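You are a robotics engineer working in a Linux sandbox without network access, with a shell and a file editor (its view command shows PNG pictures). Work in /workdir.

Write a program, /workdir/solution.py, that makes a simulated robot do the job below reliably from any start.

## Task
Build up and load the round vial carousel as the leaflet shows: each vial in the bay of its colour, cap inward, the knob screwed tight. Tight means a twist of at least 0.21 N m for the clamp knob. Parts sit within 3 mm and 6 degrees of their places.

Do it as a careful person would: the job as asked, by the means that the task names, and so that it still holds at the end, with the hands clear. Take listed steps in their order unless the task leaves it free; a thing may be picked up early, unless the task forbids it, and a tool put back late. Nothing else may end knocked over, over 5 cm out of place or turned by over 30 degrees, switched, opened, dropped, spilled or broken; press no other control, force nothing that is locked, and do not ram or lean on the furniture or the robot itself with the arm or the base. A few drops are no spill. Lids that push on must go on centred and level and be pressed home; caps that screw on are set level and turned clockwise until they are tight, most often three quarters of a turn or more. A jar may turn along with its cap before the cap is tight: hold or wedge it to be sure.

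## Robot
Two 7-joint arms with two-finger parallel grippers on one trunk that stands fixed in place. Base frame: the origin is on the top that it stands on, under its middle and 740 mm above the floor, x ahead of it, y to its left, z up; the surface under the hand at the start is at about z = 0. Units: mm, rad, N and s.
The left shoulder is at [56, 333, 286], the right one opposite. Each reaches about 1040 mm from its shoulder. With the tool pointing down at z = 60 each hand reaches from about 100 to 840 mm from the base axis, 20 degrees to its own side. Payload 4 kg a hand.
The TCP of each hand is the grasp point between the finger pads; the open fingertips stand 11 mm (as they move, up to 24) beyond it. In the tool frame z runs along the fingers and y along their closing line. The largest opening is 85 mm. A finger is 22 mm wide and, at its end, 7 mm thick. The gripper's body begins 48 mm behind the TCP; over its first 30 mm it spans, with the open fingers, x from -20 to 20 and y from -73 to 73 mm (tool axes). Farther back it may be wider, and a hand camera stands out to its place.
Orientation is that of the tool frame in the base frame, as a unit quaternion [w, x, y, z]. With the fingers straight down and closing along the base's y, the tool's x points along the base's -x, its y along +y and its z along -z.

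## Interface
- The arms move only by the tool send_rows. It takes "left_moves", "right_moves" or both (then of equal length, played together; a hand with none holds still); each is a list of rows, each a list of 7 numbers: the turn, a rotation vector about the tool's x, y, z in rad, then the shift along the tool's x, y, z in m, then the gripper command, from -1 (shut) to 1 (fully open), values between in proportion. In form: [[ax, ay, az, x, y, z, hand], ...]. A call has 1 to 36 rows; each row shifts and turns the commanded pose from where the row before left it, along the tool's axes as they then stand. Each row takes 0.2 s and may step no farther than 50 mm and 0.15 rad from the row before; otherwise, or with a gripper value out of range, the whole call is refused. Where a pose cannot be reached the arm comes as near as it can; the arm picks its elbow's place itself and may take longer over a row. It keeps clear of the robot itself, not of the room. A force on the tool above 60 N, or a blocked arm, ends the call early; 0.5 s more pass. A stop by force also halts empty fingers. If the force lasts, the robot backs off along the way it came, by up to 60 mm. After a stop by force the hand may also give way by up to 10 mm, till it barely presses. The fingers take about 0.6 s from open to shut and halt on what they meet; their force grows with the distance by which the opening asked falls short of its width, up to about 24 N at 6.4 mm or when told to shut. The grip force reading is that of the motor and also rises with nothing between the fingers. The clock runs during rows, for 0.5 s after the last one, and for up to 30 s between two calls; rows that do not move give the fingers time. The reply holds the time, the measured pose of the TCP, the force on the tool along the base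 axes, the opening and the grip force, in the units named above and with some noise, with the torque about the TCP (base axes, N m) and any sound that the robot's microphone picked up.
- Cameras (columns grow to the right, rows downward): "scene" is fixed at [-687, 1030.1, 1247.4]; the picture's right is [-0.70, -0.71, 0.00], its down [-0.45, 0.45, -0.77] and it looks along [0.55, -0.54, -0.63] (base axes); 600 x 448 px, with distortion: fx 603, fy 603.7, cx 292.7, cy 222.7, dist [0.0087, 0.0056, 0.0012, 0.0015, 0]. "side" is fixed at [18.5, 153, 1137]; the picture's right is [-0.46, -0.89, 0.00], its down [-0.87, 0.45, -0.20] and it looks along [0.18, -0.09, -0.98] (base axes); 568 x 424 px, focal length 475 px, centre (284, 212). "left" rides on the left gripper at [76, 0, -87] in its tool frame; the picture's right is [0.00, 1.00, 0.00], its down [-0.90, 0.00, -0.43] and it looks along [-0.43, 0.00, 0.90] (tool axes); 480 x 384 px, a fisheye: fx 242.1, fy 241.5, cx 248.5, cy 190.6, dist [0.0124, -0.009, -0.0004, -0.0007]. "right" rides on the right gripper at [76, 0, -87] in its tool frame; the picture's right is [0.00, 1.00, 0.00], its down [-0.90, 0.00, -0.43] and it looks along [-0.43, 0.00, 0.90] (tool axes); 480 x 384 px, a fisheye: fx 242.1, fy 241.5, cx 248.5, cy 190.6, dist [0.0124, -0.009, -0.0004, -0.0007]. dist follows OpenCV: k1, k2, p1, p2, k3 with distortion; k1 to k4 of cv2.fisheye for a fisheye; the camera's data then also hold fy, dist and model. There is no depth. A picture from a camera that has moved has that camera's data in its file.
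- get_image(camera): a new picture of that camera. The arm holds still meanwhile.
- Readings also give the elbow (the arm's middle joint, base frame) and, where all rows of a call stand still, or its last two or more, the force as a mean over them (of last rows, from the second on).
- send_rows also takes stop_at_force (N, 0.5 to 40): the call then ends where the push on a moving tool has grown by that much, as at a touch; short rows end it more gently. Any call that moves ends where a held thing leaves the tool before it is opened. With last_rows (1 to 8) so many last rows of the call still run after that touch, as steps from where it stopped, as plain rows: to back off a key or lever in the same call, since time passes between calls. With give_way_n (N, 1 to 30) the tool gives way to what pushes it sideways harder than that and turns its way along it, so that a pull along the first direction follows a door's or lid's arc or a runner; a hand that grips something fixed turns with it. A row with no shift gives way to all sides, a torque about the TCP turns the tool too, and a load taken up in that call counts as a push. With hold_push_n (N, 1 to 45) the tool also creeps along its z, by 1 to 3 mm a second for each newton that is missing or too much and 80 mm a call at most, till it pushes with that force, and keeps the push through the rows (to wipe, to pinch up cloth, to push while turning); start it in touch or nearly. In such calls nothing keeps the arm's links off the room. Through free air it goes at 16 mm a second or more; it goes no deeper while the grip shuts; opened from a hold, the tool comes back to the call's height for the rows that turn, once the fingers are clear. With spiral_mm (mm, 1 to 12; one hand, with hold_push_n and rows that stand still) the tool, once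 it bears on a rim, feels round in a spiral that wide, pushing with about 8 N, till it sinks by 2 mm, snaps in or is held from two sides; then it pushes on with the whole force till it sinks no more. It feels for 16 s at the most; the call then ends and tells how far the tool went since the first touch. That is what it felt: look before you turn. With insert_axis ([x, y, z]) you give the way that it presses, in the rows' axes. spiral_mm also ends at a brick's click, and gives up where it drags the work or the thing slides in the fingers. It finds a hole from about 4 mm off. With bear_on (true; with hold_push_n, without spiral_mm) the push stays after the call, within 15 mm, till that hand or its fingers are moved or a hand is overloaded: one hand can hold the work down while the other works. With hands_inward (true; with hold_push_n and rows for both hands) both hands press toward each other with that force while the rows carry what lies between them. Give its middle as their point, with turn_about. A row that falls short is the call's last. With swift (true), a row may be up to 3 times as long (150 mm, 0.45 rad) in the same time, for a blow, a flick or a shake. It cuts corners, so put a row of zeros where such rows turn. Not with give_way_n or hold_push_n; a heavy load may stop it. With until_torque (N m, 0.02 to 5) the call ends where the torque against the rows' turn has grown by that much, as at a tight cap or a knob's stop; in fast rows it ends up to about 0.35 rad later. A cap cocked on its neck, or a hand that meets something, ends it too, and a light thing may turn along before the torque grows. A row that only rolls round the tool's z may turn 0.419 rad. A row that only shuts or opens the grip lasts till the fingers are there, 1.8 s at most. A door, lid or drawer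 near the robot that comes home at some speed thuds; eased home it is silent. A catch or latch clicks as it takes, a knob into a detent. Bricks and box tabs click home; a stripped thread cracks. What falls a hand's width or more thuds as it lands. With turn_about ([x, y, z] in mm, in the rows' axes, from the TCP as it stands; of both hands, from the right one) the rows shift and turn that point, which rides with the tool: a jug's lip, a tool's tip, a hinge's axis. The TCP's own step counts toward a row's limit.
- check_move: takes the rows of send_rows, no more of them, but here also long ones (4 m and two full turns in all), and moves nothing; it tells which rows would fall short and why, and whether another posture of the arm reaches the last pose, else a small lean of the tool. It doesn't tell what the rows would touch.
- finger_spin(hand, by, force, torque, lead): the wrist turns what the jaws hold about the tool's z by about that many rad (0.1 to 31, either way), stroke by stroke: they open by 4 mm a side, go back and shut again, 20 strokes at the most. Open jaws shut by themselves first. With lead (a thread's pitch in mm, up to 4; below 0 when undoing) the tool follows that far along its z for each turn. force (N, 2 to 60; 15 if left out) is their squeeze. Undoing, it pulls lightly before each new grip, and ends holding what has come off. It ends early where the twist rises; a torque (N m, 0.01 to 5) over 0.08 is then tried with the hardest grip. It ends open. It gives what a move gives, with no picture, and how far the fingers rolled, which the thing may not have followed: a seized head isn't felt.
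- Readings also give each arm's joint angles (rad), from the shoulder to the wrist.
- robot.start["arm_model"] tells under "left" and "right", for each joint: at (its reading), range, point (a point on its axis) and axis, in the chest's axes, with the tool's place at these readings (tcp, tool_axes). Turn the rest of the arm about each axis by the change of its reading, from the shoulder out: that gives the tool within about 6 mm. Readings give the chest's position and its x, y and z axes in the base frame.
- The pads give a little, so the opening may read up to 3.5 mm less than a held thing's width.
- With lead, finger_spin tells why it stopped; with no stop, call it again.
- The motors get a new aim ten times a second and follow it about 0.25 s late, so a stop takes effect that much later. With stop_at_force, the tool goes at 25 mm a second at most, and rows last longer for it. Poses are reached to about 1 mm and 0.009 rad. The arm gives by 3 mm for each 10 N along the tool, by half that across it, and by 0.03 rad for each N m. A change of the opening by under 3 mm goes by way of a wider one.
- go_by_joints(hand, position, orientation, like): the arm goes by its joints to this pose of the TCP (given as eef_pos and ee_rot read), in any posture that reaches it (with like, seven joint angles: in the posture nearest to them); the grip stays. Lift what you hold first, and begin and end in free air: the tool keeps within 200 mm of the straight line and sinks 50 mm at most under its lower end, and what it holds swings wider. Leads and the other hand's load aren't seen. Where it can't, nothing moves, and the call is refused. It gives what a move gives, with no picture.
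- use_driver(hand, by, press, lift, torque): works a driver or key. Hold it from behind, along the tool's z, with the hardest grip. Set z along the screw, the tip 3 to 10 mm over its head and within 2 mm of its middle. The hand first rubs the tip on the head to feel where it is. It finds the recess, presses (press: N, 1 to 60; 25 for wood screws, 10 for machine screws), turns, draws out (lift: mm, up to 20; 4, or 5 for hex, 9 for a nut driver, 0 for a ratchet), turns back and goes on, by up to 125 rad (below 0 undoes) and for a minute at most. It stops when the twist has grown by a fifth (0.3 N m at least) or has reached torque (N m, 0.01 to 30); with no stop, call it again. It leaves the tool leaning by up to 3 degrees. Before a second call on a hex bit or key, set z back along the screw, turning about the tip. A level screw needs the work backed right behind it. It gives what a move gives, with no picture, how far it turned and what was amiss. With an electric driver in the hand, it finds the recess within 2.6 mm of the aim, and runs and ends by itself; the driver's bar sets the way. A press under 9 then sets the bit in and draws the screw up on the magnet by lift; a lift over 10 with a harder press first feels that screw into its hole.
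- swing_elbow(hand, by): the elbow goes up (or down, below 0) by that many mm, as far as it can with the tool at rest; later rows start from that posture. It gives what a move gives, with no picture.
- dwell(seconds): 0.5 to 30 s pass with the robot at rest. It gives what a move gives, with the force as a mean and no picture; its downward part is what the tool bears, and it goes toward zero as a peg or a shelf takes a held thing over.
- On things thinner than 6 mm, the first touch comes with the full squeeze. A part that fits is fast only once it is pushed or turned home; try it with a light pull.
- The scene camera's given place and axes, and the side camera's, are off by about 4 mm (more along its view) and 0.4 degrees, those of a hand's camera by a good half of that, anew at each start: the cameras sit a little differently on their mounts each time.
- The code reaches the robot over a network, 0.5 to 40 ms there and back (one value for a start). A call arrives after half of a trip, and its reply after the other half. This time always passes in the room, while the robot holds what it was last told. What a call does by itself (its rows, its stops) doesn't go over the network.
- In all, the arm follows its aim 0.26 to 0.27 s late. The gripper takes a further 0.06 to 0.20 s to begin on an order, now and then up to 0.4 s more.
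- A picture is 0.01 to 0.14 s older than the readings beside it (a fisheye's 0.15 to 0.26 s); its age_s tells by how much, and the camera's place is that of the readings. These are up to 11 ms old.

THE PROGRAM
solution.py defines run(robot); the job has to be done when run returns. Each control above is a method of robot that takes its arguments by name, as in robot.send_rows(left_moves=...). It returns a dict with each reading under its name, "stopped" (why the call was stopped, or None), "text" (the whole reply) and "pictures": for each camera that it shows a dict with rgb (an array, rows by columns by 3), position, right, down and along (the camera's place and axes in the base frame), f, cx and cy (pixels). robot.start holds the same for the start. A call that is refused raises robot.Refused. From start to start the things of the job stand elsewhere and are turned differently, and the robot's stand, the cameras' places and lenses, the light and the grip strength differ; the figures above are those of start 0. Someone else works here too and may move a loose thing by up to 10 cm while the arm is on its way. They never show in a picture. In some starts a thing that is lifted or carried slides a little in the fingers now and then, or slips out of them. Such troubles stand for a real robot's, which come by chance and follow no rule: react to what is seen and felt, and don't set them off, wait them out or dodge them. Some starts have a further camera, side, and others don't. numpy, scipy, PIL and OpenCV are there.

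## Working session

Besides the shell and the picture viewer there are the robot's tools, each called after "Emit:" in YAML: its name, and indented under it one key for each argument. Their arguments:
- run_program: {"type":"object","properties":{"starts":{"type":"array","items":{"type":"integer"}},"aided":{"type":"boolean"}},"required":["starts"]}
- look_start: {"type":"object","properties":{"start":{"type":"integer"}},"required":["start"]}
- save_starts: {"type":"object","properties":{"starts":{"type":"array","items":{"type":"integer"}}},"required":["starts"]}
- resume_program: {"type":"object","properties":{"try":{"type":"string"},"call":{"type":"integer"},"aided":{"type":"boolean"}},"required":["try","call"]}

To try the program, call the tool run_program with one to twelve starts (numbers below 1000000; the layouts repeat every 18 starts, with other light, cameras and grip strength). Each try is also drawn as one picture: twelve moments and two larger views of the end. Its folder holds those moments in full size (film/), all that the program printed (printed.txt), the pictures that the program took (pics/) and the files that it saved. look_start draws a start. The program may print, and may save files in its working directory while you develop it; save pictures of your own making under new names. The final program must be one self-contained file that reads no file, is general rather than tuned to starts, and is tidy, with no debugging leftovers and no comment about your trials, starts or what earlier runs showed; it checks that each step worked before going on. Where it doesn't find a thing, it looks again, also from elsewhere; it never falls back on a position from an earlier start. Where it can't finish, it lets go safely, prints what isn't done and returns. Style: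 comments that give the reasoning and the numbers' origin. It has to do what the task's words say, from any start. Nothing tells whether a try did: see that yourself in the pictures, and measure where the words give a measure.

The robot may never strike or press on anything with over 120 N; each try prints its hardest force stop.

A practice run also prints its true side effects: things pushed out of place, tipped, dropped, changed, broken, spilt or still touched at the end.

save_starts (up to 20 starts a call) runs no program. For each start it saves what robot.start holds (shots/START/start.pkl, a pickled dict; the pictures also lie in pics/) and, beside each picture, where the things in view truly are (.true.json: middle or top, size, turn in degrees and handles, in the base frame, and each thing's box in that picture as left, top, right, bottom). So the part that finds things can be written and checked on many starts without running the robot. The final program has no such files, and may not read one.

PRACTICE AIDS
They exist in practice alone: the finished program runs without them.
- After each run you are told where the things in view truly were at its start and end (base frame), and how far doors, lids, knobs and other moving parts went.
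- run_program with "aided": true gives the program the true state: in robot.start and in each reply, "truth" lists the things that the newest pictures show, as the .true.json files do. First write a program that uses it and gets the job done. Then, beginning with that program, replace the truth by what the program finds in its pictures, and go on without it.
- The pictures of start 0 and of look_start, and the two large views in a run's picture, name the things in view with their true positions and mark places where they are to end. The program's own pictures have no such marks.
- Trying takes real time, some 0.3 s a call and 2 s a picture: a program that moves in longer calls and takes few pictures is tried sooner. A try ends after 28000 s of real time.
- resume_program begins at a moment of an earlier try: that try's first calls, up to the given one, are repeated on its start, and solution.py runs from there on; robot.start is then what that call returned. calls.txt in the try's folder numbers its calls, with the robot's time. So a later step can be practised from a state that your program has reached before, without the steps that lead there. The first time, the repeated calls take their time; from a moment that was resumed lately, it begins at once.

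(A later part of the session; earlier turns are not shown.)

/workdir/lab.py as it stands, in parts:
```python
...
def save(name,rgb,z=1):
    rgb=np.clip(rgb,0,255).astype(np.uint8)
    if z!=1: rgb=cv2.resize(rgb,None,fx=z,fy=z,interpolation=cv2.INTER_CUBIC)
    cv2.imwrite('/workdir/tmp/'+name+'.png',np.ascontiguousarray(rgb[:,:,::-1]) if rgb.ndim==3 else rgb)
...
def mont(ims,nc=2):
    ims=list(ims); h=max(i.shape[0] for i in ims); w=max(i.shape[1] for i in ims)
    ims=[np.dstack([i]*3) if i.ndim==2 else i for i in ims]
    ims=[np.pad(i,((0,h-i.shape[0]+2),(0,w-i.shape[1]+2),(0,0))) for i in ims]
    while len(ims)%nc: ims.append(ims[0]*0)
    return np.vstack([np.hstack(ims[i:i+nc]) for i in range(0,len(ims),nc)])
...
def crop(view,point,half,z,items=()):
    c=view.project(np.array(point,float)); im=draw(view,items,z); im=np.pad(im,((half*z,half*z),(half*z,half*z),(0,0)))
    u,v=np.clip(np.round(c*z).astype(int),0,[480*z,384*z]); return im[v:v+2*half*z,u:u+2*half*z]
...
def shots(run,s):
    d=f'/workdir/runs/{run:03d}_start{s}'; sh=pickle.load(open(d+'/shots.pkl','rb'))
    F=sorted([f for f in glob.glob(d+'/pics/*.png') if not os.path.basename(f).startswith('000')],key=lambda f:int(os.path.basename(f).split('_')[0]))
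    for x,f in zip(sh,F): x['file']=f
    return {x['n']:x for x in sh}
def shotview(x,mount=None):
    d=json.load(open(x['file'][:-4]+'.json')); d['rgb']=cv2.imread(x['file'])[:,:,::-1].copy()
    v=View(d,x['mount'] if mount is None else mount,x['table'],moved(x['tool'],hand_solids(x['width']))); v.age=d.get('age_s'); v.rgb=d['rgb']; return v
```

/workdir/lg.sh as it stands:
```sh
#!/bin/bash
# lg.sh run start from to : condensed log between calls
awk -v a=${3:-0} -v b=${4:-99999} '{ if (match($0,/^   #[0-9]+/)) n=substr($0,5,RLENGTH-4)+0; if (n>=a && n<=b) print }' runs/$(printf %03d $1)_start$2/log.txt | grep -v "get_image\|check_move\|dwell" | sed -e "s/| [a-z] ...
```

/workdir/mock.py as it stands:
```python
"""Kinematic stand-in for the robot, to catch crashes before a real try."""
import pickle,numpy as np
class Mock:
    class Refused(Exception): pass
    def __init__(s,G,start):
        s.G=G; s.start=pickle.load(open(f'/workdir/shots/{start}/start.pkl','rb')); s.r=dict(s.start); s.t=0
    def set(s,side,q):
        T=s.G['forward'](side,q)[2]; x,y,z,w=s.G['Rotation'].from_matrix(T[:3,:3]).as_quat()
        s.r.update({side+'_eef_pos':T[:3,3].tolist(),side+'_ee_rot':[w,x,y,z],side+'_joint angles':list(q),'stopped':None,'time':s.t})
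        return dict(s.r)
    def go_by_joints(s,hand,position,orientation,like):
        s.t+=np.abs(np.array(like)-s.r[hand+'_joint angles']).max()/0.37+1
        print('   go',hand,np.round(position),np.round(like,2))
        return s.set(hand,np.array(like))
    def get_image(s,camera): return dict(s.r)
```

View /workdir/tmp/a.png

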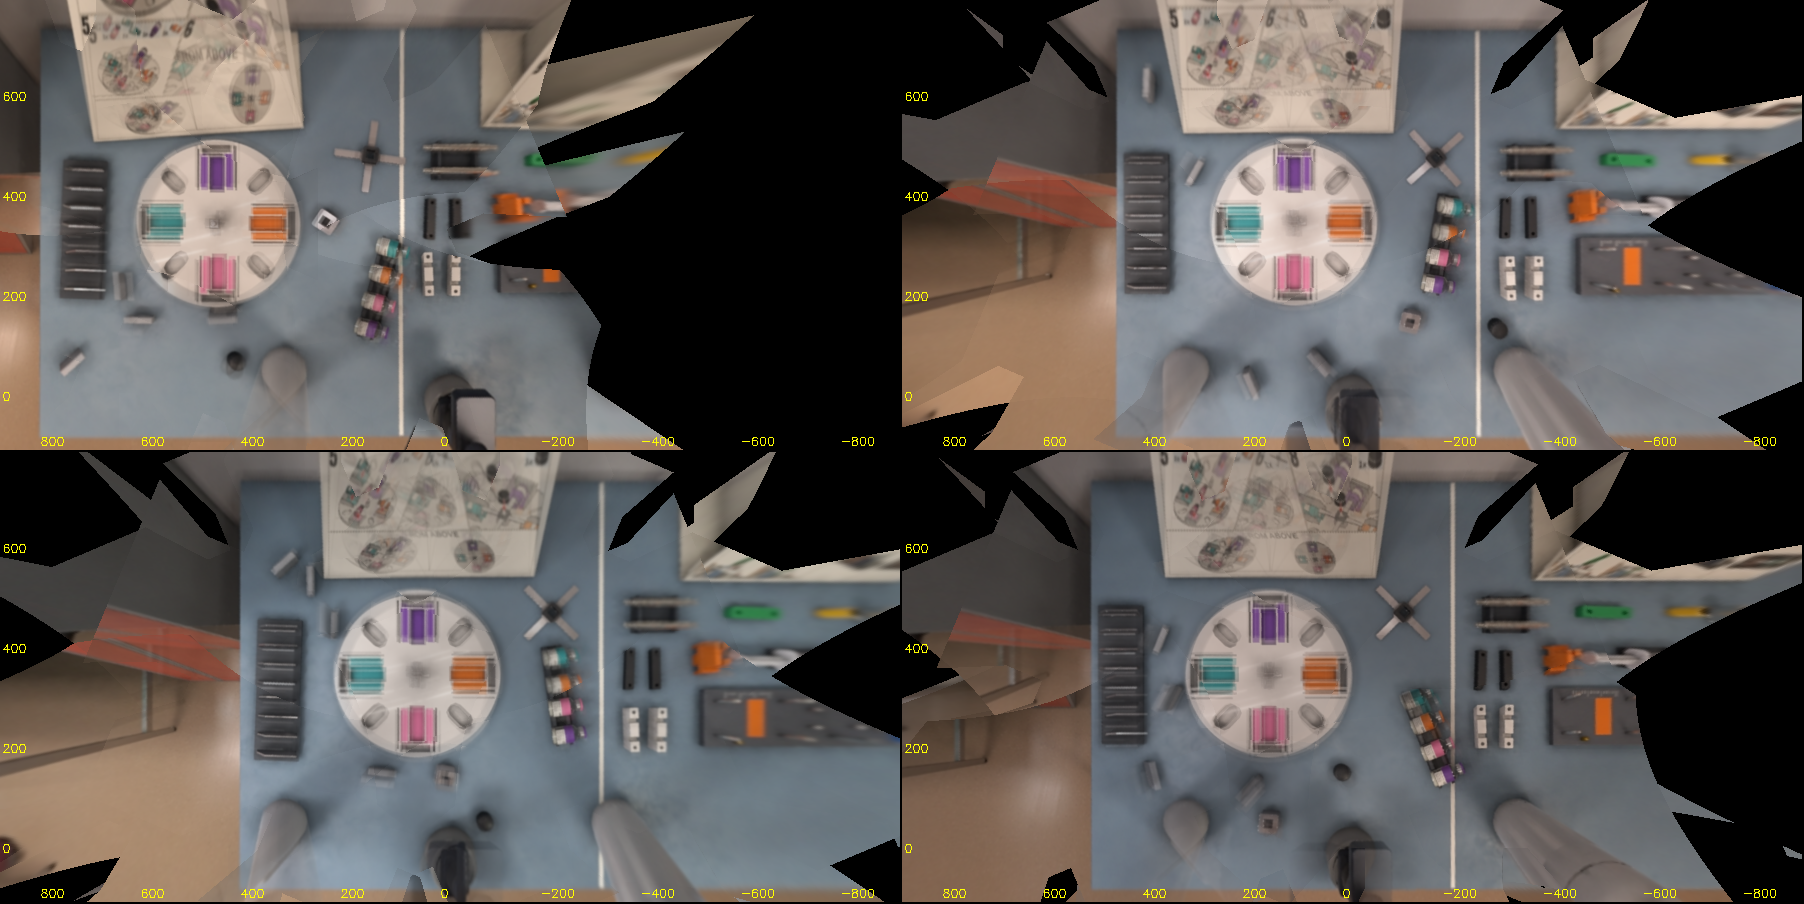

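```bash
cd /workdir; W=150 ./lg.sh 20 12 191 275 | cut -c1-150; W=170 ./lg.sh 20 12 434 446
```

```text
 #191 t365 {L3} p[385.5 566.2 128.3] F[-0.6 -1. 0.4] T[3. 2. 1.] w11.0 g0.1
STATE 191 t365 Move(fin[322.7 731.9 5. -92.5] left G(w3 [ 2. 0. 37.1] z[ 0. 0. -1.]) cost 0.3 -> fin at the teal bay)
> close_on left fin[322.7 731.9 5. -92.5] G(w3 [ 2. 0. 37.1] z[ 0. 0. -1.])
 #192 t367 {L3} p[385.5 566.2 127.8] F[-0.7 0.2 -0.1] T[ 4. 2. -1.] w16.6 g0.1
 #193 t376 go p[322.9 729.4 112.1] F[-0.2 0. 1. ] T[ 2. 1. -3.] w16.6 g0.0
< locate fin [322.7 731.9 5. -92.5] = ([322.5 732.7 5. -92.4] 0.83)
 #197 t378 {L4} p[321. 730.2 74. ] F[-0.2 0.8 -0.2] T[ 1. -2. 4.] w16.6 g0.2
< locate fin [322.7 731.9 5. -92.5] = ([322.2 732.6 5. -93.1] 0.73)
> reach_in left G(w3 [ 2. 0. 37.1] z[ 0. 0. -1.]) [322. 730.6 42.1 86.9]~180 21.09
 #200 t382 {L9, f6} p[321.8 730.5 42.7] F[ 0. -0.6 0.9] T[ 2. -1. -4.] w16.6 g0.2
 #201 t383 {L3} p[321.7 730.6 42.7] F[ 0.1 0.1 -0.6] T[-2. 1. 3.] w2.8 g30.8
 #202 t384 {L3} p[321.4 731.2 53.6] F[ 0.5 -0.6 0.4] T[-2. 2. -1.] w4.4 g0.9
 #203 t386 {L5} p[322.2 729.6 101.2] F[ 0. 0.3 -1.6] T[0. 1. 0.] w2.9 g31.1
> fit left fin at the teal bay
 #204 t395 go p[319.4 563.2 103.4] F[ 0.8 0. -0.4] T[ 1. 0. -1.] w2.9 g31.2
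 HELD fin off [ -0.2 -0.3 -10.7] tilt 0 yaw 0
 see_disc True [352.3 462.5 0. -0.4]
> lower left fin at the teal bay 0
 #207 t397 {L1} p[318. 563.6 103.3] F[-0.1 0.2 -1.5] T[ 0. -3. -2.] w2.9 g31.4
 #208 t398 {L5, f5} p[318.3 563.6 81.2] F[ 1. -0.1 -0.3] T[-1. -4. -4.] w2.9 g31.2 | row 5 TOUCH
 #209 t400 {L6, push4.0} p[319. 563.8 76.8] F[-0.3 0. 5.1] T[-22. 3. -3.] w2.9 g31.1 
> scrape left [ 1. -0. -0.] 4.50
 #210 t402 {L7, push4.0} p[319. 563.7 76.9] F[0.2 0.9 3.5] T[-15. 0. 0.] w2.9 g31.4 
 #211 t404 {L7, push4.0} p[319.4 563.7 76.7] F[-1.4 0.2 4.3] T[-10. 3. -2.] w2.9 g30.8 
 #212 t406 {L8, push4.0} p[320. 563.5 76.9] F[-0.7 0.1 3.8] T[-13. 5. 0.] w2.9 g30.5 
 #213 t408 {L8, push4.0} p[320.4 563.6 76.9] F[-2.9 -0.3 4.1] T[-16. 13. -1.] w2.9 g30.8 
 #214 t410 {L8, push4.0} p[320.9 563.8 76.9] F[-3.2 0.6 2.2] T[-5. 14. -3.] w3.1 g30.9 
 #215 t412 {L7, push4.0} p[321.1 563.9 76.8] F[-3.2 0.8 4.5] T[-15. 18. 1.] w3.1 g31.4 
< scrape = False
< lower = False
 #216 t414 {L4} p[321.7 563.6 103.3] F[-0.2 0.1 -0.4] T[-3. -3. -2.] w2.6 g30.8
 HELD fin off [-0.8 -0.3 -5.2] tilt 4 yaw 0
 see_disc True [352.3 462.5 0. -0.5]
> lower left fin at the teal bay 1
 #219 t416 {L2} p[318.1 560.3 103.1] F[ 0.7 0.4 -0.5] T[ 0. 0. -2.] w2.6 g30.7
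 #220 t417 {L4, f5} p[318.1 559.8 84.8] F[ 0.1 -0.3 -0.5] T[ 4. 2. -4.] w2.6 g30.8
 #221 t419 {L12, f3.5} p[318.6 559.9 77.2] F[0. 0.5 0.5] T[-4. -4. -3.] w2.6 g30.9 | row 8 TOUCH
 #222 t421 {L6, push4.0} p[318.7 560.1 77.1] F[ 0. -0.2 2.8] T[-12. 2. -2.] w2.6 g31.0 
> scrape left [ 1. -0. -0.] 4.50
 #223 t423 {L8, push4.0} p[318.8 560.2 77. ] F[-0.1 -0.1 4.3] T[-21. -1. -3.] w2.6 g30.3 
 #224 t425 {L8, push4.0} p[319.4 560.2 77. ] F[-0.9 0.3 6. ] T[-20. 10. -4.] w2.6 g30.9 
 #225 t427 {L8, push4.0} p[319.8 560.1 77.1] F[-1.7 -0.3 4. ] T[-10. 5. -5.] w2.6 g30.7 
 #226 t430 {L8, push4.0} p[320.6 560.2 77. ] F[-2.6 0.3 4.2] T[-13. 10. 0.] w2.6 g30.7 
 #227 t432 {L8, push4.0} p[320.9 560.2 77. ] F[-2.5 -0.3 4.5] T[-13. 11. -2.] w2.6 g30.9 
 #228 t434 {L8, push4.0} p[321.6 560.5 76.9] F[-2.9 1.3 3.6] T[-14. 15. -8.] w3.1 g30.9 
< scrape = False
< lower = False
 #229 t435 {L5} p[322.1 560.2 107.8] F[ 0.4 0.3 -0.5] T[1. 0. 2.] w3.3 g30.6
 HELD fin off [-1.2 -0. -4.9] tilt 4 yaw 0
 see_disc True [352.6 462.5 0. -0.9]
> lower left fin at the teal bay 2
 #232 t438 {L3} p[319.8 565.6 107.5] F[-0.4 -0.2 -2.1] T[1. 0. 0.] w3.3 g30.6
 #233 t439 {L5, f5} p[319.9 565.6 85. ] F[ 0.8 -0.1 -0.9] T[-1. 2. 1.] w3.3 g30.7
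 #234 t442 {L12, f3.5} p[319.8 567.5 71.6] F[0.8 1.1 0.9] T[ 1. 0. -1.] w3.3 g30.6 | row 12 TOUCH
 #235 t444 {L6, push4.0} p[319.8 567.4 71.5] F[ 2.3 -1. 3.1] T[ 10. -14. 6.] w3.3 g30.7 
> scrape left [0. 1. 0.] 8
 #236 t446 {L8, push4.0} p[319.7 567.8 71.5] F[ 2.4 -1.8 3. ] T[ 4. -11. 5.] w3.3 g31.0 
 #237 t448 {L8, push4.0} p[319.6 568. 71.6] F[ 2.5 -3.9 3.4] T[ -2. -13. 5.] w3.2 g31.3 
 #238 t450 {L8, push4.0} p[319.7 568.2 71.5] F[ 2.4 -5.7 3.9] T[ -9. -14. 4.] w3.2 g31.1 
< scrape = True
 #239 t453 {L12, push4.0} p[319.5 566.4 69.8] F[ 2.2 -3. 1.3] T[-3. -7. 8.] w3.2 g31.1 
 #240 t455 {L6, push7.0} p[319.5 566.2 69.5] F[ 2.4 -4.8 5.1] T[-3. -7. 5.] w3.2 g30.9 
< lower = False
 #241 t456 {L6} p[319. 567.1 106.6] F[ 0.9 0.7 -0.6] T[-3. -1. 2.] w2.8 g31.3
PRINT Trouble: the fin at the teal bay would not go in
> recover the fin at the teal bay would not go in
> set_down left [437.6 272.5 0. 90. ]
 #242 t459 go p[319. 567.6 167.2] F[ 0.3 -0.4 -1.1] T[ 3. -3. -3.] w2.8 g30.5
 #243 t462 go p[437.2 273.8 107.6] F[-0.5 0.4 -0.1] T[ 2. 2. -2.] w2.8 g30.4
 #244 t464 {L4} p[438.8 274.6 66.5] F[ 0.1 0.3 -1.2] T[-3. 2. 0.] w2.8 g30.4
 #245 t466 {L16, f3.5} p[436.5 273.3 48.6] F[-0.3 -0.5 0.1] T[ 2. 1. -2.] w2.8 g30.5 | row 12 TOUCH
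> let_go left 1.00
 #246 t468 {L3} p[436.9 273.3 48.6] F[ 0.7 -0.1 1.3] T[-4. 2. 1.] w16.9 g0.0
 #247 t469 {L5} p[437.4 273.6 73.7] F[-0.5 -0.6 -0.2] T[-2. 2. -2.] w16.9 g0.1
 #248 t471 {L4} p[437.7 273.8 120.4] F[-0.3 0.1 -0.3] T[1. 1. 0.] w16.9 g0.0
STATE 248 t471 Move(fin[437.6 272.5 0. 90. ] left G(w3 [ 2. 0. 37.1] z[ 0. 0. -1.]) cost 0.0 -> fin at the teal bay)
> close_on left fin[437.6 272.5 0. 90. ] G(w3 [ 2. 0. 37.1] z[ 0. 0. -1.])
 #249 t481 go p[438. 274.9 107.4] F[-0.2 0.5 0.3] T[0. 0. 2.] w16.9 g0.0
< locate fin [437.6 272.5 0. 90. ] = ([441.3 280.3 0. 89.5] 0.47)
 #253 t483 {L4} p[440.4 282.6 68.5] F[-0.1 -0.1 -0.3] T[0. 0. 0.] w16.9 g0.2
< locate fin [437.6 272.5 0. 90. ] = ([437.9 270.1 0. 90.2] 0.53)
> reach_in left G(w3 [ 2. 0. 37.1] z[ 0. 0. -1.]) [437.9 272.1 37.1 90.2]~180 21.09
 #256 t487 {L11, f6} p[437.7 270.5 38.5] F[ 0.5 -0.1 0.7] T[2. 2. 0.] w16.9 g0.0
 #257 t489 {L3} p[437.8 270.6 38.3] F[-0.5 0.1 0.7] T[-2. 0. 3.] w2.9 g31.2
 #258 t490 {L3} p[437.2 271.5 50.7] F[ 0.1 0.2 -0.1] T[-1. 3. 2.] w2.9 g30.8
 #259 t491 {L5} p[438.4 272. 103. ] F[ 0.2 1.3 -0.9] T[ 2. 0. -2.] w2.9 g30.8
> fit left fin at the teal bay
 #260 t496 go p[321.1 562.6 164.6] F[-0.1 -0.9 -1.2] T[-4. -1. -1.] w2.9 g30.9
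 #261 t497 go p[320.6 562.7 104.1] F[ 0.1 -0.1 -0.7] T[2. 1. 0.] w2.9 g31.3
 HELD fin off [-0.3 -0. -0.1] tilt 0 yaw 0
 see_disc True [352.1 463.8 0. -0.6]
> lower left fin at the teal bay 0
 #264 t499 {L2} p[318.4 563. 104.2] F[ 0.2 0.5 -1. ] T[ 3. -1. 4.] w2.9 g30.8
 #265 t500 {L5, f5} p[318.6 563.8 80.9] F[ 0.5 -0.6 -0.8] T[ 0. -1. 0.] w2.9 g30.5
 #266 t503 {L12, f3.5} p[318.3 562.7 71.4] F[-1.1 -0.3 0.6] T[-1. -1. 1.] w2.9 g30.6 | row 8 TOUCH
 #267 t504 {L6, push4.0} p[318.9 563. 67. ] F[2.8 0.6 2.5] T[-11. -9. 0.] w2.9 g30.8 
> scrape left [0. 1. 0.] 8
 #268 t506 {L8, push4.0} p[318.9 563.3 66.8] F[ 1.5 -0.6 2.9] T[-16. -5. -1.] w2.9 g30.6 
 #269 t508 {L7, push4.0} p[318.9 563.5 66.8] F[ 1.1 -1.2 2.3] T[-15. -8. -1.] w2.9 g31.2 
 #270 t510 {L7, push4.0} p[319.2 565.5 63.4] F[ 1. -0.8 -1. ] T[-2. -4. 4.] w2.9 g30.8 
< scrape = True
 #271 t513 {L11, push4.0} p[319.1 563. 59.1] F[0.8 0.8 2.6] T[-2. 1. 0.] w2.9 g30.9 
 #272 t515 {L6, push7.0} p[319.1 563. 59.1] F[-0.6 0. 9.2] T[-6. 1. -3.] w2.9 g30.7 
< lower = True
> let_go left
 #273 t516 {L3} p[319.1 563. 59.1] F[ 0.4 0.2 -0.3] T[2. 1. 3.] w10.8 g0.0
 #274 t518 {L5} p[319.4 564.3 82.1] F[ 1. -0.1 -0.1] T[1. 3. 2.] w10.8 g0.2
 #275 t519 {L3} p[319.8 562.4 126.1] F[-0.2 -0.3 0.3] T[ 1. -2. -1.] w10.8 g0.1
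STATE 275 t519 Move(fin[458.4 726.7 5. -92.4] left G(w3 [-1. 0. 38.8] z[ 0.2 0. -1. ]) cost 0.4 -> fin at the pink bay)
> close_on left fin[458.4 726.7 5. -92.4] G(w3 [-1. 0. 38.8] z[ 0.2 0. -1. ])
 #434 t798 {L3} p[354.9 333.6 127. ] F[-1.7 0.2 -0.2] T[3. 1. 1.] w20.8 g0.0
STATE 434 t798 Move(end stop[184.4 451.7 0. 92.6] left G(w12 [ 7.6 -0. 35.2] z[-0.5 0. -0.9]) cost 3.4 -> [387.7 122.8 0. 0. ])
> close_on left end stop[184.4 451.7 0. 92.6] G(w12 [ 7.6 -0. 35.2] z[-0.5 0. -0.9])
 #435 t804 {L3} p[354.7 333.7 126.5] F[-0.1 -0.4 -0.1] T[3. 0. 0.] w19.0 g0.0
 #436 t807 go p[182.2 494.5 96. ] F[ 1.1 -0.2 -0.3] T[-1. -1. 3.] w19.0 g0.0
< locate end stop [184.4 451.7 0. 92.6] = ([184.2 452. 0. 91.8] 0.54)
 #440 t810 {L3} p[182.8 479.2 70.5] F[0.1 0.2 0.2] T[-1. 1. 0.] w19.0 g0.1
< locate end stop [184.4 451.7 0. 92.6] = ([185.7 452.3 0. 96.4] 0.45)
> reach_in left G(w12 [ 7.6 -0. 35.2] z[-0.5 0. -0.9]) [184.9 459.9 35.2 96.4]~150 29.86
 #443 t813 {L11, f6} p[183.7 464.5 43. ] F[-0.9 -0.2 -0.3] T[-2. -3. 0.] w19.0 g0.2 | row 11 TOUCH
< reach_in = row 11 TOUCH
 #444 t814 {L3} p[184. 464.6 43. ] F[-2.2 0.1 0.6] T[1. 3. 0.] w19.0 g0.1
 #445 t816 {L6} p[180.4 498.2 104.2] F[-0.5 -0.6 0.2] T[-2. 3. 0.] w19.0 g0.0
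PRINT Trouble: the end stop was not caught by the fingers
> recover the end stop was not caught by the fingers
> look_round [184.4 451.7 0. ] 
 #446 t823 go p[223.6 435.3 144.6] F[-0.5 -0.8 -0.6] T[2. 0. 3.] w19.0 g0.1
```

```bash
cd /workdir; grep -n "STATE\|PRINT\|FALLEN\|< spot" runs/020_start3/log.txt | tail -42 | cut -c1-200; W=190 ./lg.sh 20 3 724 766 | grep -v " go p"
```

```text
473:STATE 334 t662 Move(end stop[81.9 64.3  0.  41.1] right G(w12 [ 6.  -0.  39.7] z[-0.4  0.  -0.9]) cost 1.1 -> end stop at the pink bay)
557:STATE 391 t761 Move(end stop[617.6 398.7   0.  178.1] left G(w12 [25.8  0.  32.8] z[-0.7  0.  -0.7]) cost 5.0 -> [211.  -50.8   0.    0. ])
586:STATE 413 t818 Move(end stop[211.  -50.8   0.    0. ] left G(w12 [ 0.   0.  37.3] z[ 0.  0. -1.]) cost 0.0 -> end stop at the purple bay)
630:STATE 442 t864 Move(end stop[ 43.4 198.7  -0.   22.5] left G(w52 [-0.  -5.8 32. ] z[ 0.   0.5 -0.9]) cost 3.5 -> [212.  -52.8   0.   90. ])
650:PRINT Trouble: the left arm did not arrive: stopped (left hand): the held thing left the tool; the commanded pose is now the measured one
665:< spot  end stop = (0.76 [  78.1   67.9    5.7 -166.1]~90) cpu6.0
682:< spot  end stop = (0.70 [  77.1   67.9    5.7 -166.3]~90) cpu6.2
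683:FALLEN end stop[  69.3   99.9    5.7 -166.3]~90 middle [73.2 83.9  5.7] truth ('end stop', [74.0, 83.0, 6.0], -76.0, 90)
684:STATE 484 t975 Move(end stop[  69.3   99.9    5.7 -166.3]~90 right G(w33 [-26.1 -19.3  16.5] z[ 0.5  0.9 -0. ] shallow) >> left G(w12 [ 6.  -0.  39.7] z[-0.4  0.  -0.9]) at [405.6  -9.8 128.   35.
766:STATE 542 t1100 Move(purple vial[ 235.6 -171.3   12.  -100. ] left G(w30 [-7.  0. 33.] z[ 0.  0. -1.]) cost 1.3 -> purple vial)
804:STATE 567 t1146 Move(pink vial[ 284.9 -180.4   12.   -99.7] left G(w30 [-7.  0. 33.] z[ 0.  0. -1.]) cost 1.1 -> pink vial)
846:STATE 596 t1216 Move(teal vial[ 386.1 -198.1   12.   -95.8] left G(w30 [-7.  0. 33.] z[ 0.  0. -1.]) cost 1.3 -> teal vial)
883:STATE 620 t1263 Move(orange vial[ 336.2 -189.7   12.   -99.3] left G(w30 [-7.  0. 33.] z[ 0.  0. -1.]) cost 0.0 -> orange vial)
934:STATE 656 t1329 Move(collar[ 162.2 -118.4    0.    76.9] left G(w36 [ 0.  0. 27.] z[ 0.  0. -1.]) cost 0.0 -> collar)
982:STATE 692 t1395 Move(spider[ 482.  -167.8    0.    41.8] left G(w30 [ 0.  0. 28.] z[ 0.  0. -1.]) cost 0.0 -> spider)
1030:STATE 728 t1457 Move(knob[ 147.6 -286.7    0.    -6.3] left G(w31.5 [ 5.8  5.8 33.5] z[-0.4 -0.4 -0.8]) cost 1.9 -> [212.  -27.8   0.  -90. ])
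1037:PRINT Trouble: the knob is no longer in its place
1052:< spot  knob = (0.75 [ 181.  -378.6   20.4 -159.6]~179) cpu5.7
1062:< spot  knob = (0.92 [ 181.4 -378.6   21.  -170.7]~180) cpu6.0
1063:FALLEN knob[ 181.4 -378.6   21.  -170.7]~180 middle [ 181.4 -378.6   10. ] truth ('end stop', [355.0, -18.0, 38.0], 92.0, 0)
1064:STATE 753 t1518 Move(knob[ 181.4 -378.6   21.  -170.7]~180 right G(w31.5 [-13.7   0.   -2.7] z[ 0.7 -0.   0.7] shallow) >> left G(w31.5 [ 0.   0.  31.4] z[ 0.  0. -1.]) at [398.  -10.2 136.3 139.
1082:PRINT Trouble: the knob was not caught by the fingers
1094:< spot  knob = (0.99 [ 181.2 -378.6   21.  -162.3]~180) cpu5.4
1104:< spot  knob = (0.90 [ 181.2 -378.6   21.  -170.1]~180) cpu6.7
1105:FALLEN knob[ 181.2 -378.6   21.  -170.1]~180 middle [ 181.2 -378.6   10. ] truth ('end stop', [355.0, -18.0, 38.0], 92.0, 0)
1106:STATE 783 t1568 Move(knob[ 181.2 -378.6   21.  -170.1]~180 right G(w31.5 [ -0.  -13.7  -2.7] z[0.  0.7 0.7] shallow) >> left G(w31.5 [ 0.   0.  31.4] z[ 0.  0. -1.]) at [398.  -10.2 196.3   0. ]~
1185:PRINT Trouble: the knob would not go in
1195:STATE 846 t1730 Move(knob[211.9 -27.2   0.    0. ] left G(w31.5 [ 0.   0.  31.4] z[ 0.  0. -1.]) cost 0.0 -> knob)
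1263:PRINT Trouble: the knob has not come tight: the grip shut on nothing
1279:< spot  knob = (0.64 [ 439.1   42.7   29.1 -143.9]~39) cpu7.7
1292:< spot  knob = (0.66 [ 438.9   43.2   29.3 -145.3]~39) cpu7.4
1293:FALLEN knob[ 438.9   43.2   29.3 -145.3]~39 middle [433.9  38.3  37.8] truth ('bay fin', [452.0, 84.0, 38.0], 3.0, 0)
1294:STATE 921 t1995 Move(knob[ 438.9   43.2   29.3 -145.3]~39 left G(w31.5 [-5.6  0.  33.8] z[ 0.4  0.  -0.9]) cost 0.7 -> [211.4 -27.5   0.   90. ])
1320:STATE 940 t2046 Move(knob[211.4 -27.5   0.   90. ] left G(w31.5 [ 0.   0.  31.4] z[ 0.  0. -1.]) cost 0.0 -> knob)
1375:PRINT Trouble: the knob would not go in
1385:STATE 986 t2157 Move(knob[211.1 -27.6   0.    0. ] left G(w31.5 [ 0.   0.  31.4] z[ 0.  0. -1.]) cost 0.0 -> knob)
1441:PRINT Trouble: the knob has not come tight: the grip shut on nothing
1457:< spot  knob = (0.61 [352.6  59.4  51.8  51.2]~1) cpu8.4
1470:< spot  knob = (0.69 [352.6  60.   51.7  52.2]) cpu7.5
1471:FALLEN knob[352.6  60.   51.7  52.2] middle [352.7  59.9  62.7] truth ('orange cap vial', [355.0, 23.0, 39.0], 3.0, 90)
1472:STATE 1052 t2397 Move(knob[352.6  60.   51.7  52.2] left G(w31.5 [ 0.   0.  31.4] z[ 0.  0. -1.]) cost 0.0 -> knob)
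1533:PRINT The carousel is loaded and its knob is tight.
 see_disc True [352. 112.2 0. 1.5]
STATE 728 t1457 Move(knob[ 147.6 -286.7 0. -6.3] left G(w31.5 [ 5.8 5.8 33.5] z[-0.4 -0.4 -0.8]) cost 1.9 -> [212. -27.8 0. -90. ])
> close_on left knob[ 147.6 -286.7 0. -6.3] G(w31.5 [ 5.8 5.8 33.5] z[-0.4 -0.4 -0.8])
 #729 t1468 {L3} p[352.1 114.5 150.7] F[-1. -1. -0.4] T[ 2. -3. 2.] w45.2 g0.2
< locate knob [ 147.6 -286.7 0. -6.3] = ([ 152.5 -279.7 0. -6.3] 0.00)
PRINT Trouble: the knob is no longer in its place
> recover the knob is no longer in its place
> look_round [ 147.6 -286.7 0. ] 
< spot knob = (0.75 [ 181. -378.6 20.4 -159.6]~179)
< spot knob = (0.92 [ 181.4 -378.6 21. -170.7]~180)
FALLEN knob[ 181.4 -378.6 21. -170.7]~180 middle [ 181.4 -378.6 10. ] truth ('end stop', [355.0, -18.0, 38.0], 92.0, 0)
STATE 753 t1518 Move(knob[ 181.4 -378.6 21. -170.7]~180 right G(w31.5 [-13.7 0. -2.7] z[ 0.7 -0. 0.7] shallow) >> left G(w31.5 [ 0. 0. 31.4] z[ 0. 0. -1.]) at [398. -10.2 136.3 139.3]~70 cos
> close_on right knob[ 181.4 -378.6 21. -170.7]~180 G(w31.5 [-13.7 0. -2.7] z[ 0.7 -0. 0.7] shallow)
 #754 t1527 {R3} p[ 201.9 -329.5 111.4] F[-0.1 -0.4 0.1] T[ 0. -5. 1.] w38.7 g0.2
< locate knob [ 181.4 -378.6 21. -170.7]~180 = ([ 180.7 -379. 21. -163.2]~180 0.54)
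 #759 t1532 {R4} p[ 215. -368.1 46.1] F[-0.6 0.5 -0.4] T[-3. 2. 3.] w38.7 g0.1
< locate knob [ 181.4 -378.6 21. -170.7]~180 = ([ 183.6 -378.1 21. -176.5]~180 0.40)
> reach_in right G(w31.5 [-13.7 0. -2.7] z[ 0.7 -0. 0.7] shallow) [ 197.3 -377.3 23.7 3.5]~135 21.81
 #762 t1534 {R11, f4} p[ 215.1 -374.8 42.8] F[-0.3 -0.1 0.3] T[-1. 1. -1.] w38.7 g0.1 | row 4 TOUCH
 #763 t1535 {R1} p[ 216.3 -375.9 43.2] F[ 0. -0.3 0.4] T[-1. -6. 4.] w38.7 g0.0
< reach_in = True
 #764 t1536 {R3} p[ 216.6 -375.6 43.2] F[-0.1 -0.7 0.5] T[2. 1. 1.] w38.7 g0.1
 #765 t1538 {R6} p[ 265.9 -371.1 93.6] F[-0.6 -0.7 -0.4] T[ 0. -1. -4.] w38.7 g0.0
PRINT Trouble: the knob was not caught by the fingers
> recover the knob was not caught by the fingers
> look_round [ 181.4 -378.6 0. ] 
```

```bash
cd /workdir; cat > t27.py <<'EOF'
from lab import *
S=shots(20,3); ims=[]
def near(a,b): return [k for k in S if a<=k<=b]
for (a,b),p in (((740,753),(181,-378.6,12)),((847,856),(211,-27,12)),((898,921),(434,38,38)),((941,948),(211,-27,12)),((987,995),(211,-27,12)),((1040,1060),(352,60,62)),((1085,1100),(352,112,76)),((795,812),None)):
    for k in near(a,b)[-4:]:
        v=shotview(S[k]); v.image=255*(v.rgb/255.)**0.55
        q=p or (398,-10,200)
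        im=crop(v,q,34,4); cv2.putText(im,str(k),(3,14),0,0.5,(255,255,0),1); ims.append(im)
save('a',mont(ims,7))
EOF
python3 t27.py
```

```text
(no output)
```

View /workdir/tmp/a.png

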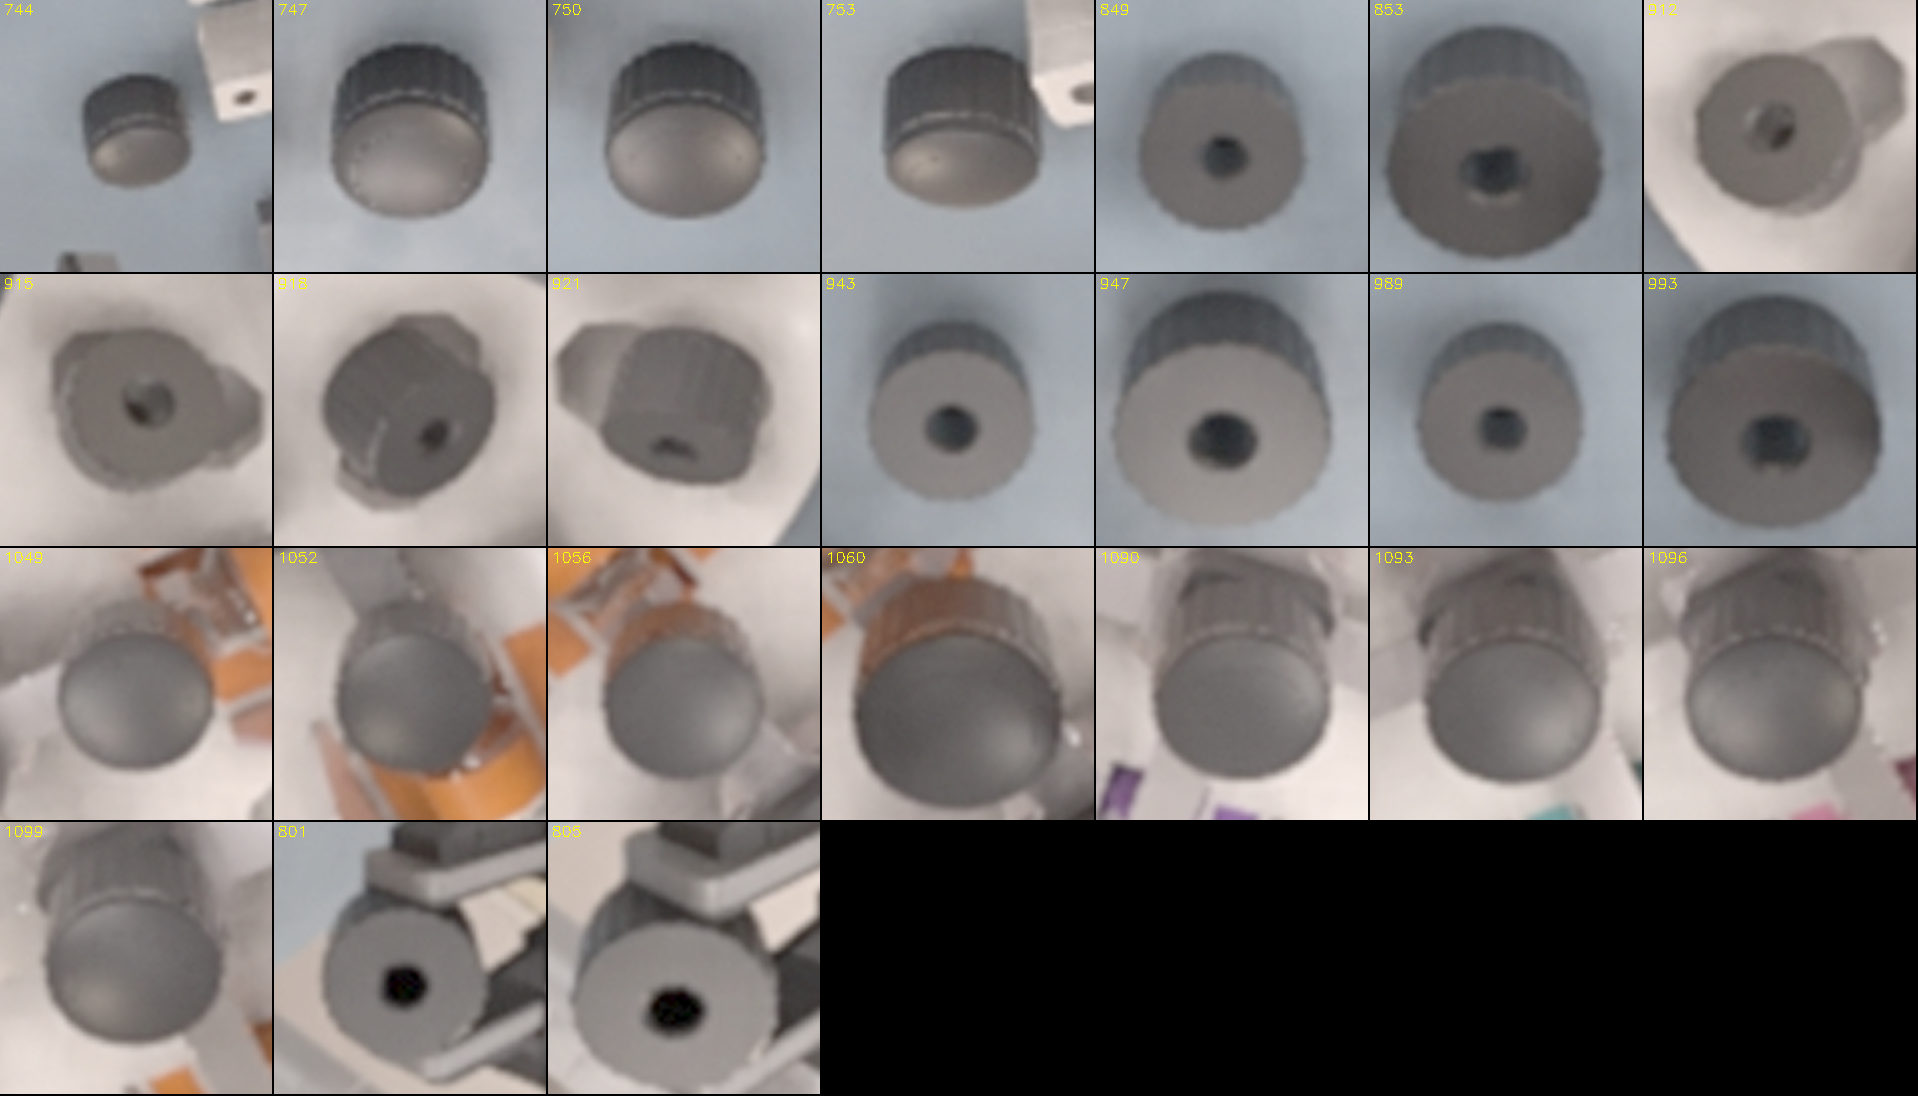

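```bash
cd /workdir; grep -n "STATE\|PRINT\|FALLEN\|< spot\|> look_round" runs/020_start5/log.txt | head -60 | cut -c1-230; W=170 ./lg.sh 20 5 112 117;  W=170 ./lg.sh 20 5 141 157
```

```text
49:STATE 47 t88 Move(fin[375.7 339.    5.  -92.1] left G(w3 [ 2.   0.  37.1] z[ 0.  0. -1.]) cost 0.4 -> fin at the orange bay)
92:STATE 75 t158 Move(fin[409.7 337.3   5.  -92.2] left G(w3 [ 2.   0.  37.1] z[ 0.  0. -1.]) cost 0.4 -> fin at the purple bay)
135:STATE 103 t212 Move(fin[443.5 336.4   5.  -91.9] left G(w3 [ 2.   0.  37.1] z[ 0.  0. -1.]) cost 0.0 -> fin at the purple bay)
154:PRINT Trouble: the left arm did not arrive: stopped (left hand): the held thing left the tool; the commanded pose is now the measured one
156:> look_round  [448.9 317.2   0. ] 
169:< spot  fin = (0.65 [452.3 315.7  48.   61.5]~180) cpu11.9
182:< spot  fin = (0.92 [452.3 315.8  48.   61.2]~180) cpu12.1
183:FALLEN fin[452.3 315.8  48.   61.2]~180 middle [452.3 315.8  31. ] truth ('bay fin', [451.0, 316.0, 31.0], -119.0, 0)
184:STATE 140 t308 Move(fin[452.3 315.8  48.   61.2]~180 left G(w72 [0.  0.  4.4] z[-0. -0.  1.]) >> right G(w3 [ 2.   0.  37.1] z[ 0.  0. -1.]) at [ 400. -103.  200.    0.]~90 cost 0.0 -> fin at the purple bay)
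204:PRINT Trouble: the left arm did not arrive: stopped (left hand): the held thing left the tool; the commanded pose is now the measured one
208:PRINT Trouble: the fin has slipped
209:> look_round  [297.9 253.    0. ] 
223:< spot  fin = (0.27 [273.4 331.4  37.8 -92.1]~176) cpu13.0
224:> look_round  [253.8 121.2   0. ] 
238:< spot  fin = (0.20 [254.2  96.1  21.6 179.6]~3) cpu10.1
239:> look_round  [209.6 -10.7   0. ] 
253:< spot  fin = (0.21 [254.3  27.2  18.2 179.9]~13) cpu9.0
254:> look_round  [352.6 162.9   0. ] 
268:< spot  fin = (0.39 [311.4 284.4  20.4 178. ]~37) cpu9.5
269:> look_round  [352.6 352.9   0. ] 
282:< spot  fin = (0.33 [307.4 332.4  38.2 -92.1]~177) cpu11.3
283:> look_round  [162.6 162.9   0. ] 
297:< spot  fin = (0.21 [ 220.6  134.9   32.6 -121.7]~90) cpu8.5
298:> look_round  [162.6 352.9   0. ] 
308:< spot  fin = (0.40 [205.7 336.1  37.5 -91.7]~172) cpu8.6
309:> look_round  [522.6 162.9   0. ] 
324:< spot  fin = (0.43 [542.3 106.1   4.9 -88.1]~17) cpu9.3
337:< spot  fin = (0.44 [541.  138.7   3.8  91.8]~32) cpu9.4
338:> look_round  [522.6 352.9   0. ] 
351:< spot  fin = (0.34 [460.6 340.4   0.3  89.1]~16) cpu10.1
352:> look_round  [352.6 -37.1   0. ] 
366:< spot  fin = (0.12 [ 253.6   29.    22.2 -179.7]~6) cpu9.6
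367:> look_round  [162.6 -37.1   0. ] 
381:< spot  fin = (0.21 [260.7 -52.7  12.1 -45. ]~14) cpu9.5
382:> look_round  [522.6 -37.1   0. ] 
396:< spot  fin = (0.37 [546.3 -14.3   4.7  91.9]~16) cpu10.2
397:> look_round  [ 352.6 -227.1    0. ] 
412:< spot  fin = (0.51 [ 357.5 -346.2    1.6   -2.3]~55) cpu9.8
425:< spot  fin = (0.53 [ 437.4 -399.6    1.6  -89.9]~14) cpu10.7
426:FALLEN fin[ 437.4 -399.6    1.6  -89.9]~14 middle [ 441.4 -399.6   18.1] truth ('teal cap vial', [391.0, -215.0, 27.0], -172.0, 90)
427:STATE 335 t892 Move(fin[ 437.4 -399.6    1.6  -89.9]~14 right G(w3 [ 2.   0.  37.1] z[ 0.  0. -1.]) cost 0.2 -> fin at the purple bay)
444:PRINT Trouble: the fin was not caught by the fingers
446:> look_round  [ 441.4 -399.6    0. ] 
459:< spot  fin = (0.48 [ 451.4 -408.2   19.1   89.8]~93) cpu10.8
472:< spot  fin = (0.55 [ 451.5 -408.    18.7   90.3]~93) cpu10.5
473:FALLEN fin[ 451.5 -408.    18.7   90.3]~93 middle [ 468.5 -408.    17.8] truth ('teal cap vial', [391.0, -215.0, 27.0], -172.0, 90)
474:STATE 371 t986 Move(fin[ 451.5 -408.    18.7   90.3]~93 right G(w72 [ 0.   6.6 11. ] z[-0. -1.  0.]) >> left G(w3 [-3.9  0.  39.5] z[ 0.4 -0.  -0.9]) at [ 300.5  108.9  127.1 -163.7]~41 cost 0.0 -> fin at the purple bay)
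491:PRINT Trouble: the fin was not caught by the fingers
493:> look_round  [ 468.5 -408.     0. ] 
506:< spot  fin = (0.68 [ 450.8 -408.5   17.9   90.5]~98) cpu10.4
519:< spot  fin = (0.55 [ 451.2 -408.2   18.8   90.5]~95) cpu10.2
520:FALLEN fin[ 451.2 -408.2   18.8   90.5]~95 middle [ 468.2 -408.1   17.2] truth ('teal cap vial', [391.0, -215.0, 27.0], -172.0, 90)
521:STATE 406 t1075 Move(fin[ 451.2 -408.2   18.8   90.5]~95 right G(w72 [0.  6.4 9.3] z[-0.  -1.   0.3]) >> left G(w3 [ 2.   0.  37.1] z[ 0.  0. -1.]) at [ 295.1  -13.5  130.9 -180. ]~58 cost 0.0 -> fin at the purple bay)
537:PRINT Trouble: the fin was not caught by the fingers
539:> look_round  [ 468.2 -408.1    0. ] 
552:< spot  fin = (0.68 [ 450.5 -408.3   18.5   90.3]~97) cpu9.7
565:< spot  fin = (0.56 [ 451.2 -408.    18.7   90.3]~95) cpu11.2
566:FALLEN fin[ 451.2 -408.    18.7   90.3]~95 middle [ 468.1 -408.1   17.3] truth ('teal cap vial', [391.0, -215.0, 27.0], -172.0, 90)
567:STATE 440 t1162 Move(fin[ 451.2 -408.    18.7   90.3]~95 right G(w72 [ 0.   6.4 12.7] z[-0.  -1.  -0.3]) >> left G(w3 [-6.6  0.  39.1] z[ 0.6 -0.  -0.8]) at [ 409.5  112.3  128.2 -151. ]~46 cost 0.0 -> fin at the purple bay)
583:PRINT Trouble: the fin was not caught by the fingers
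 #112 t233 {L9, f6} p[442.6 335. 42. ] F[-0.4 -0.1 -0.3] T[ 1. -1. -1.] w16.9 g0.0
 #113 t235 {L3} p[443. 335.1 42.3] F[ 0.1 0.1 -0.5] T[ 1. 2. -1.] w3.0 g32.7
 #114 t236 {L3} p[443.2 335. 53.6] F[ 0. 0.5 -0.3] T[-2. -4. -1.] w3.0 g32.7
 #115 t237 {L5} p[443. 335.8 102.6] F[ 0.5 -0.1 -1.5] T[-2. 1. -2.] w3.0 g32.5
> fit left fin at the purple bay
 #116 t241 go p[454.7 296.6 102.7] F[-1.4 -0.1 -0.3] T[ 1. -2. -1.] w0.0 g30.6 | stopped the held thing left the tool
PRINT Trouble: the left arm did not arrive: stopped the held thing left the tool
> recover the left arm did not arrive: stopped the held thing left the tool
> look_round [448.9 317.2 0. ] 
 #117 t247 go p[446.9 317.9 150.9] F[ 0.1 -1.1 0. ] T[ 0. 1. -2.] w0.0 g30.6
 #141 t327 {L3} p[446.7 303.1 145.1] F[0.2 0.2 0.6] T[-4. 0. -3.] w79.3 g0.0
 #142 t332 go p[452.1 315.6 113.5] F[-0.4 0.4 0.4] T[ 0. -1. -4.] w79.3 g0.1
< locate fin [452.3 315.8 48. 61.2]~180 = ([451.7 315.5 48. 61.4]~180 0.50)
 #146 t335 {L4} p[451.9 315.3 71. ] F[-0.4 0.3 -0.2] T[-1. 4. -1.] w79.3 g0.0
< locate fin [452.3 315.8 48. 61.2]~180 = ([452.2 315.5 48. 60.6]~180 0.49)
> reach_in left G(w72 [0. 0. 4.4] z[-0. -0. 1.]) [452.2 315.5 43.6 150.6]~180 17.63
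 #149 t338 {L8, f6} p[452.9 316.3 43.4] F[-0.7 0. -0.4] T[ 3. -3. -3.] w79.3 g0.0
 #150 t340 {L3} p[452.8 316.2 43.6] F[ 0.9 -0.3 0.2] T[ 2. 0. -2.] w72.1 g37.7
 #151 t341 {L3} p[453.3 315.6 56.1] F[0.5 0. 0. ] T[-6. 3. -2.] w72.1 g37.7
 #152 t342 {L4} p[452.9 315.5 96.6] F[-0.4 0.1 0. ] T[-1. 2. 0.] w72.1 g37.2
> hand_over right G(w3 [ 2. 0. 37.1] z[ 0. 0. -1.]) at [ 400. -103. 200. 0.]~90
 #153 t348 go p[320.2 318.8 204.3] F[-1. 0. -0.1] T[ 0. -4. 0.] w72.1 g37.9
 #154 t353 go p[545.7 267.4 181.2] F[ 0. -0.6 -0.2] T[-1. 6. 2.] w15.7 g2.7 | heard: thud, thud | stopped the held thing left the tool
PRINT Trouble: the left arm did not arrive: stopped the held thing left the tool
> recover the left arm did not arrive: stopped the held thing left the tool
> set_down left [187.6 -77.1 34. 180. ]~180
 #155 t358 go p[187.5 -76.6 95.6] F[-0.7 -0.9 0.3] T[ 1. -3. 0.] w0.0 g30.5
PRINT Trouble: the fin has slipped
> look_round [297.9 253. 0. ] 
 #156 t364 go p[296.2 252.3 150.8] F[0.2 0.1 0.1] T[-3. 2. -2.] w0.0 g30.6
```

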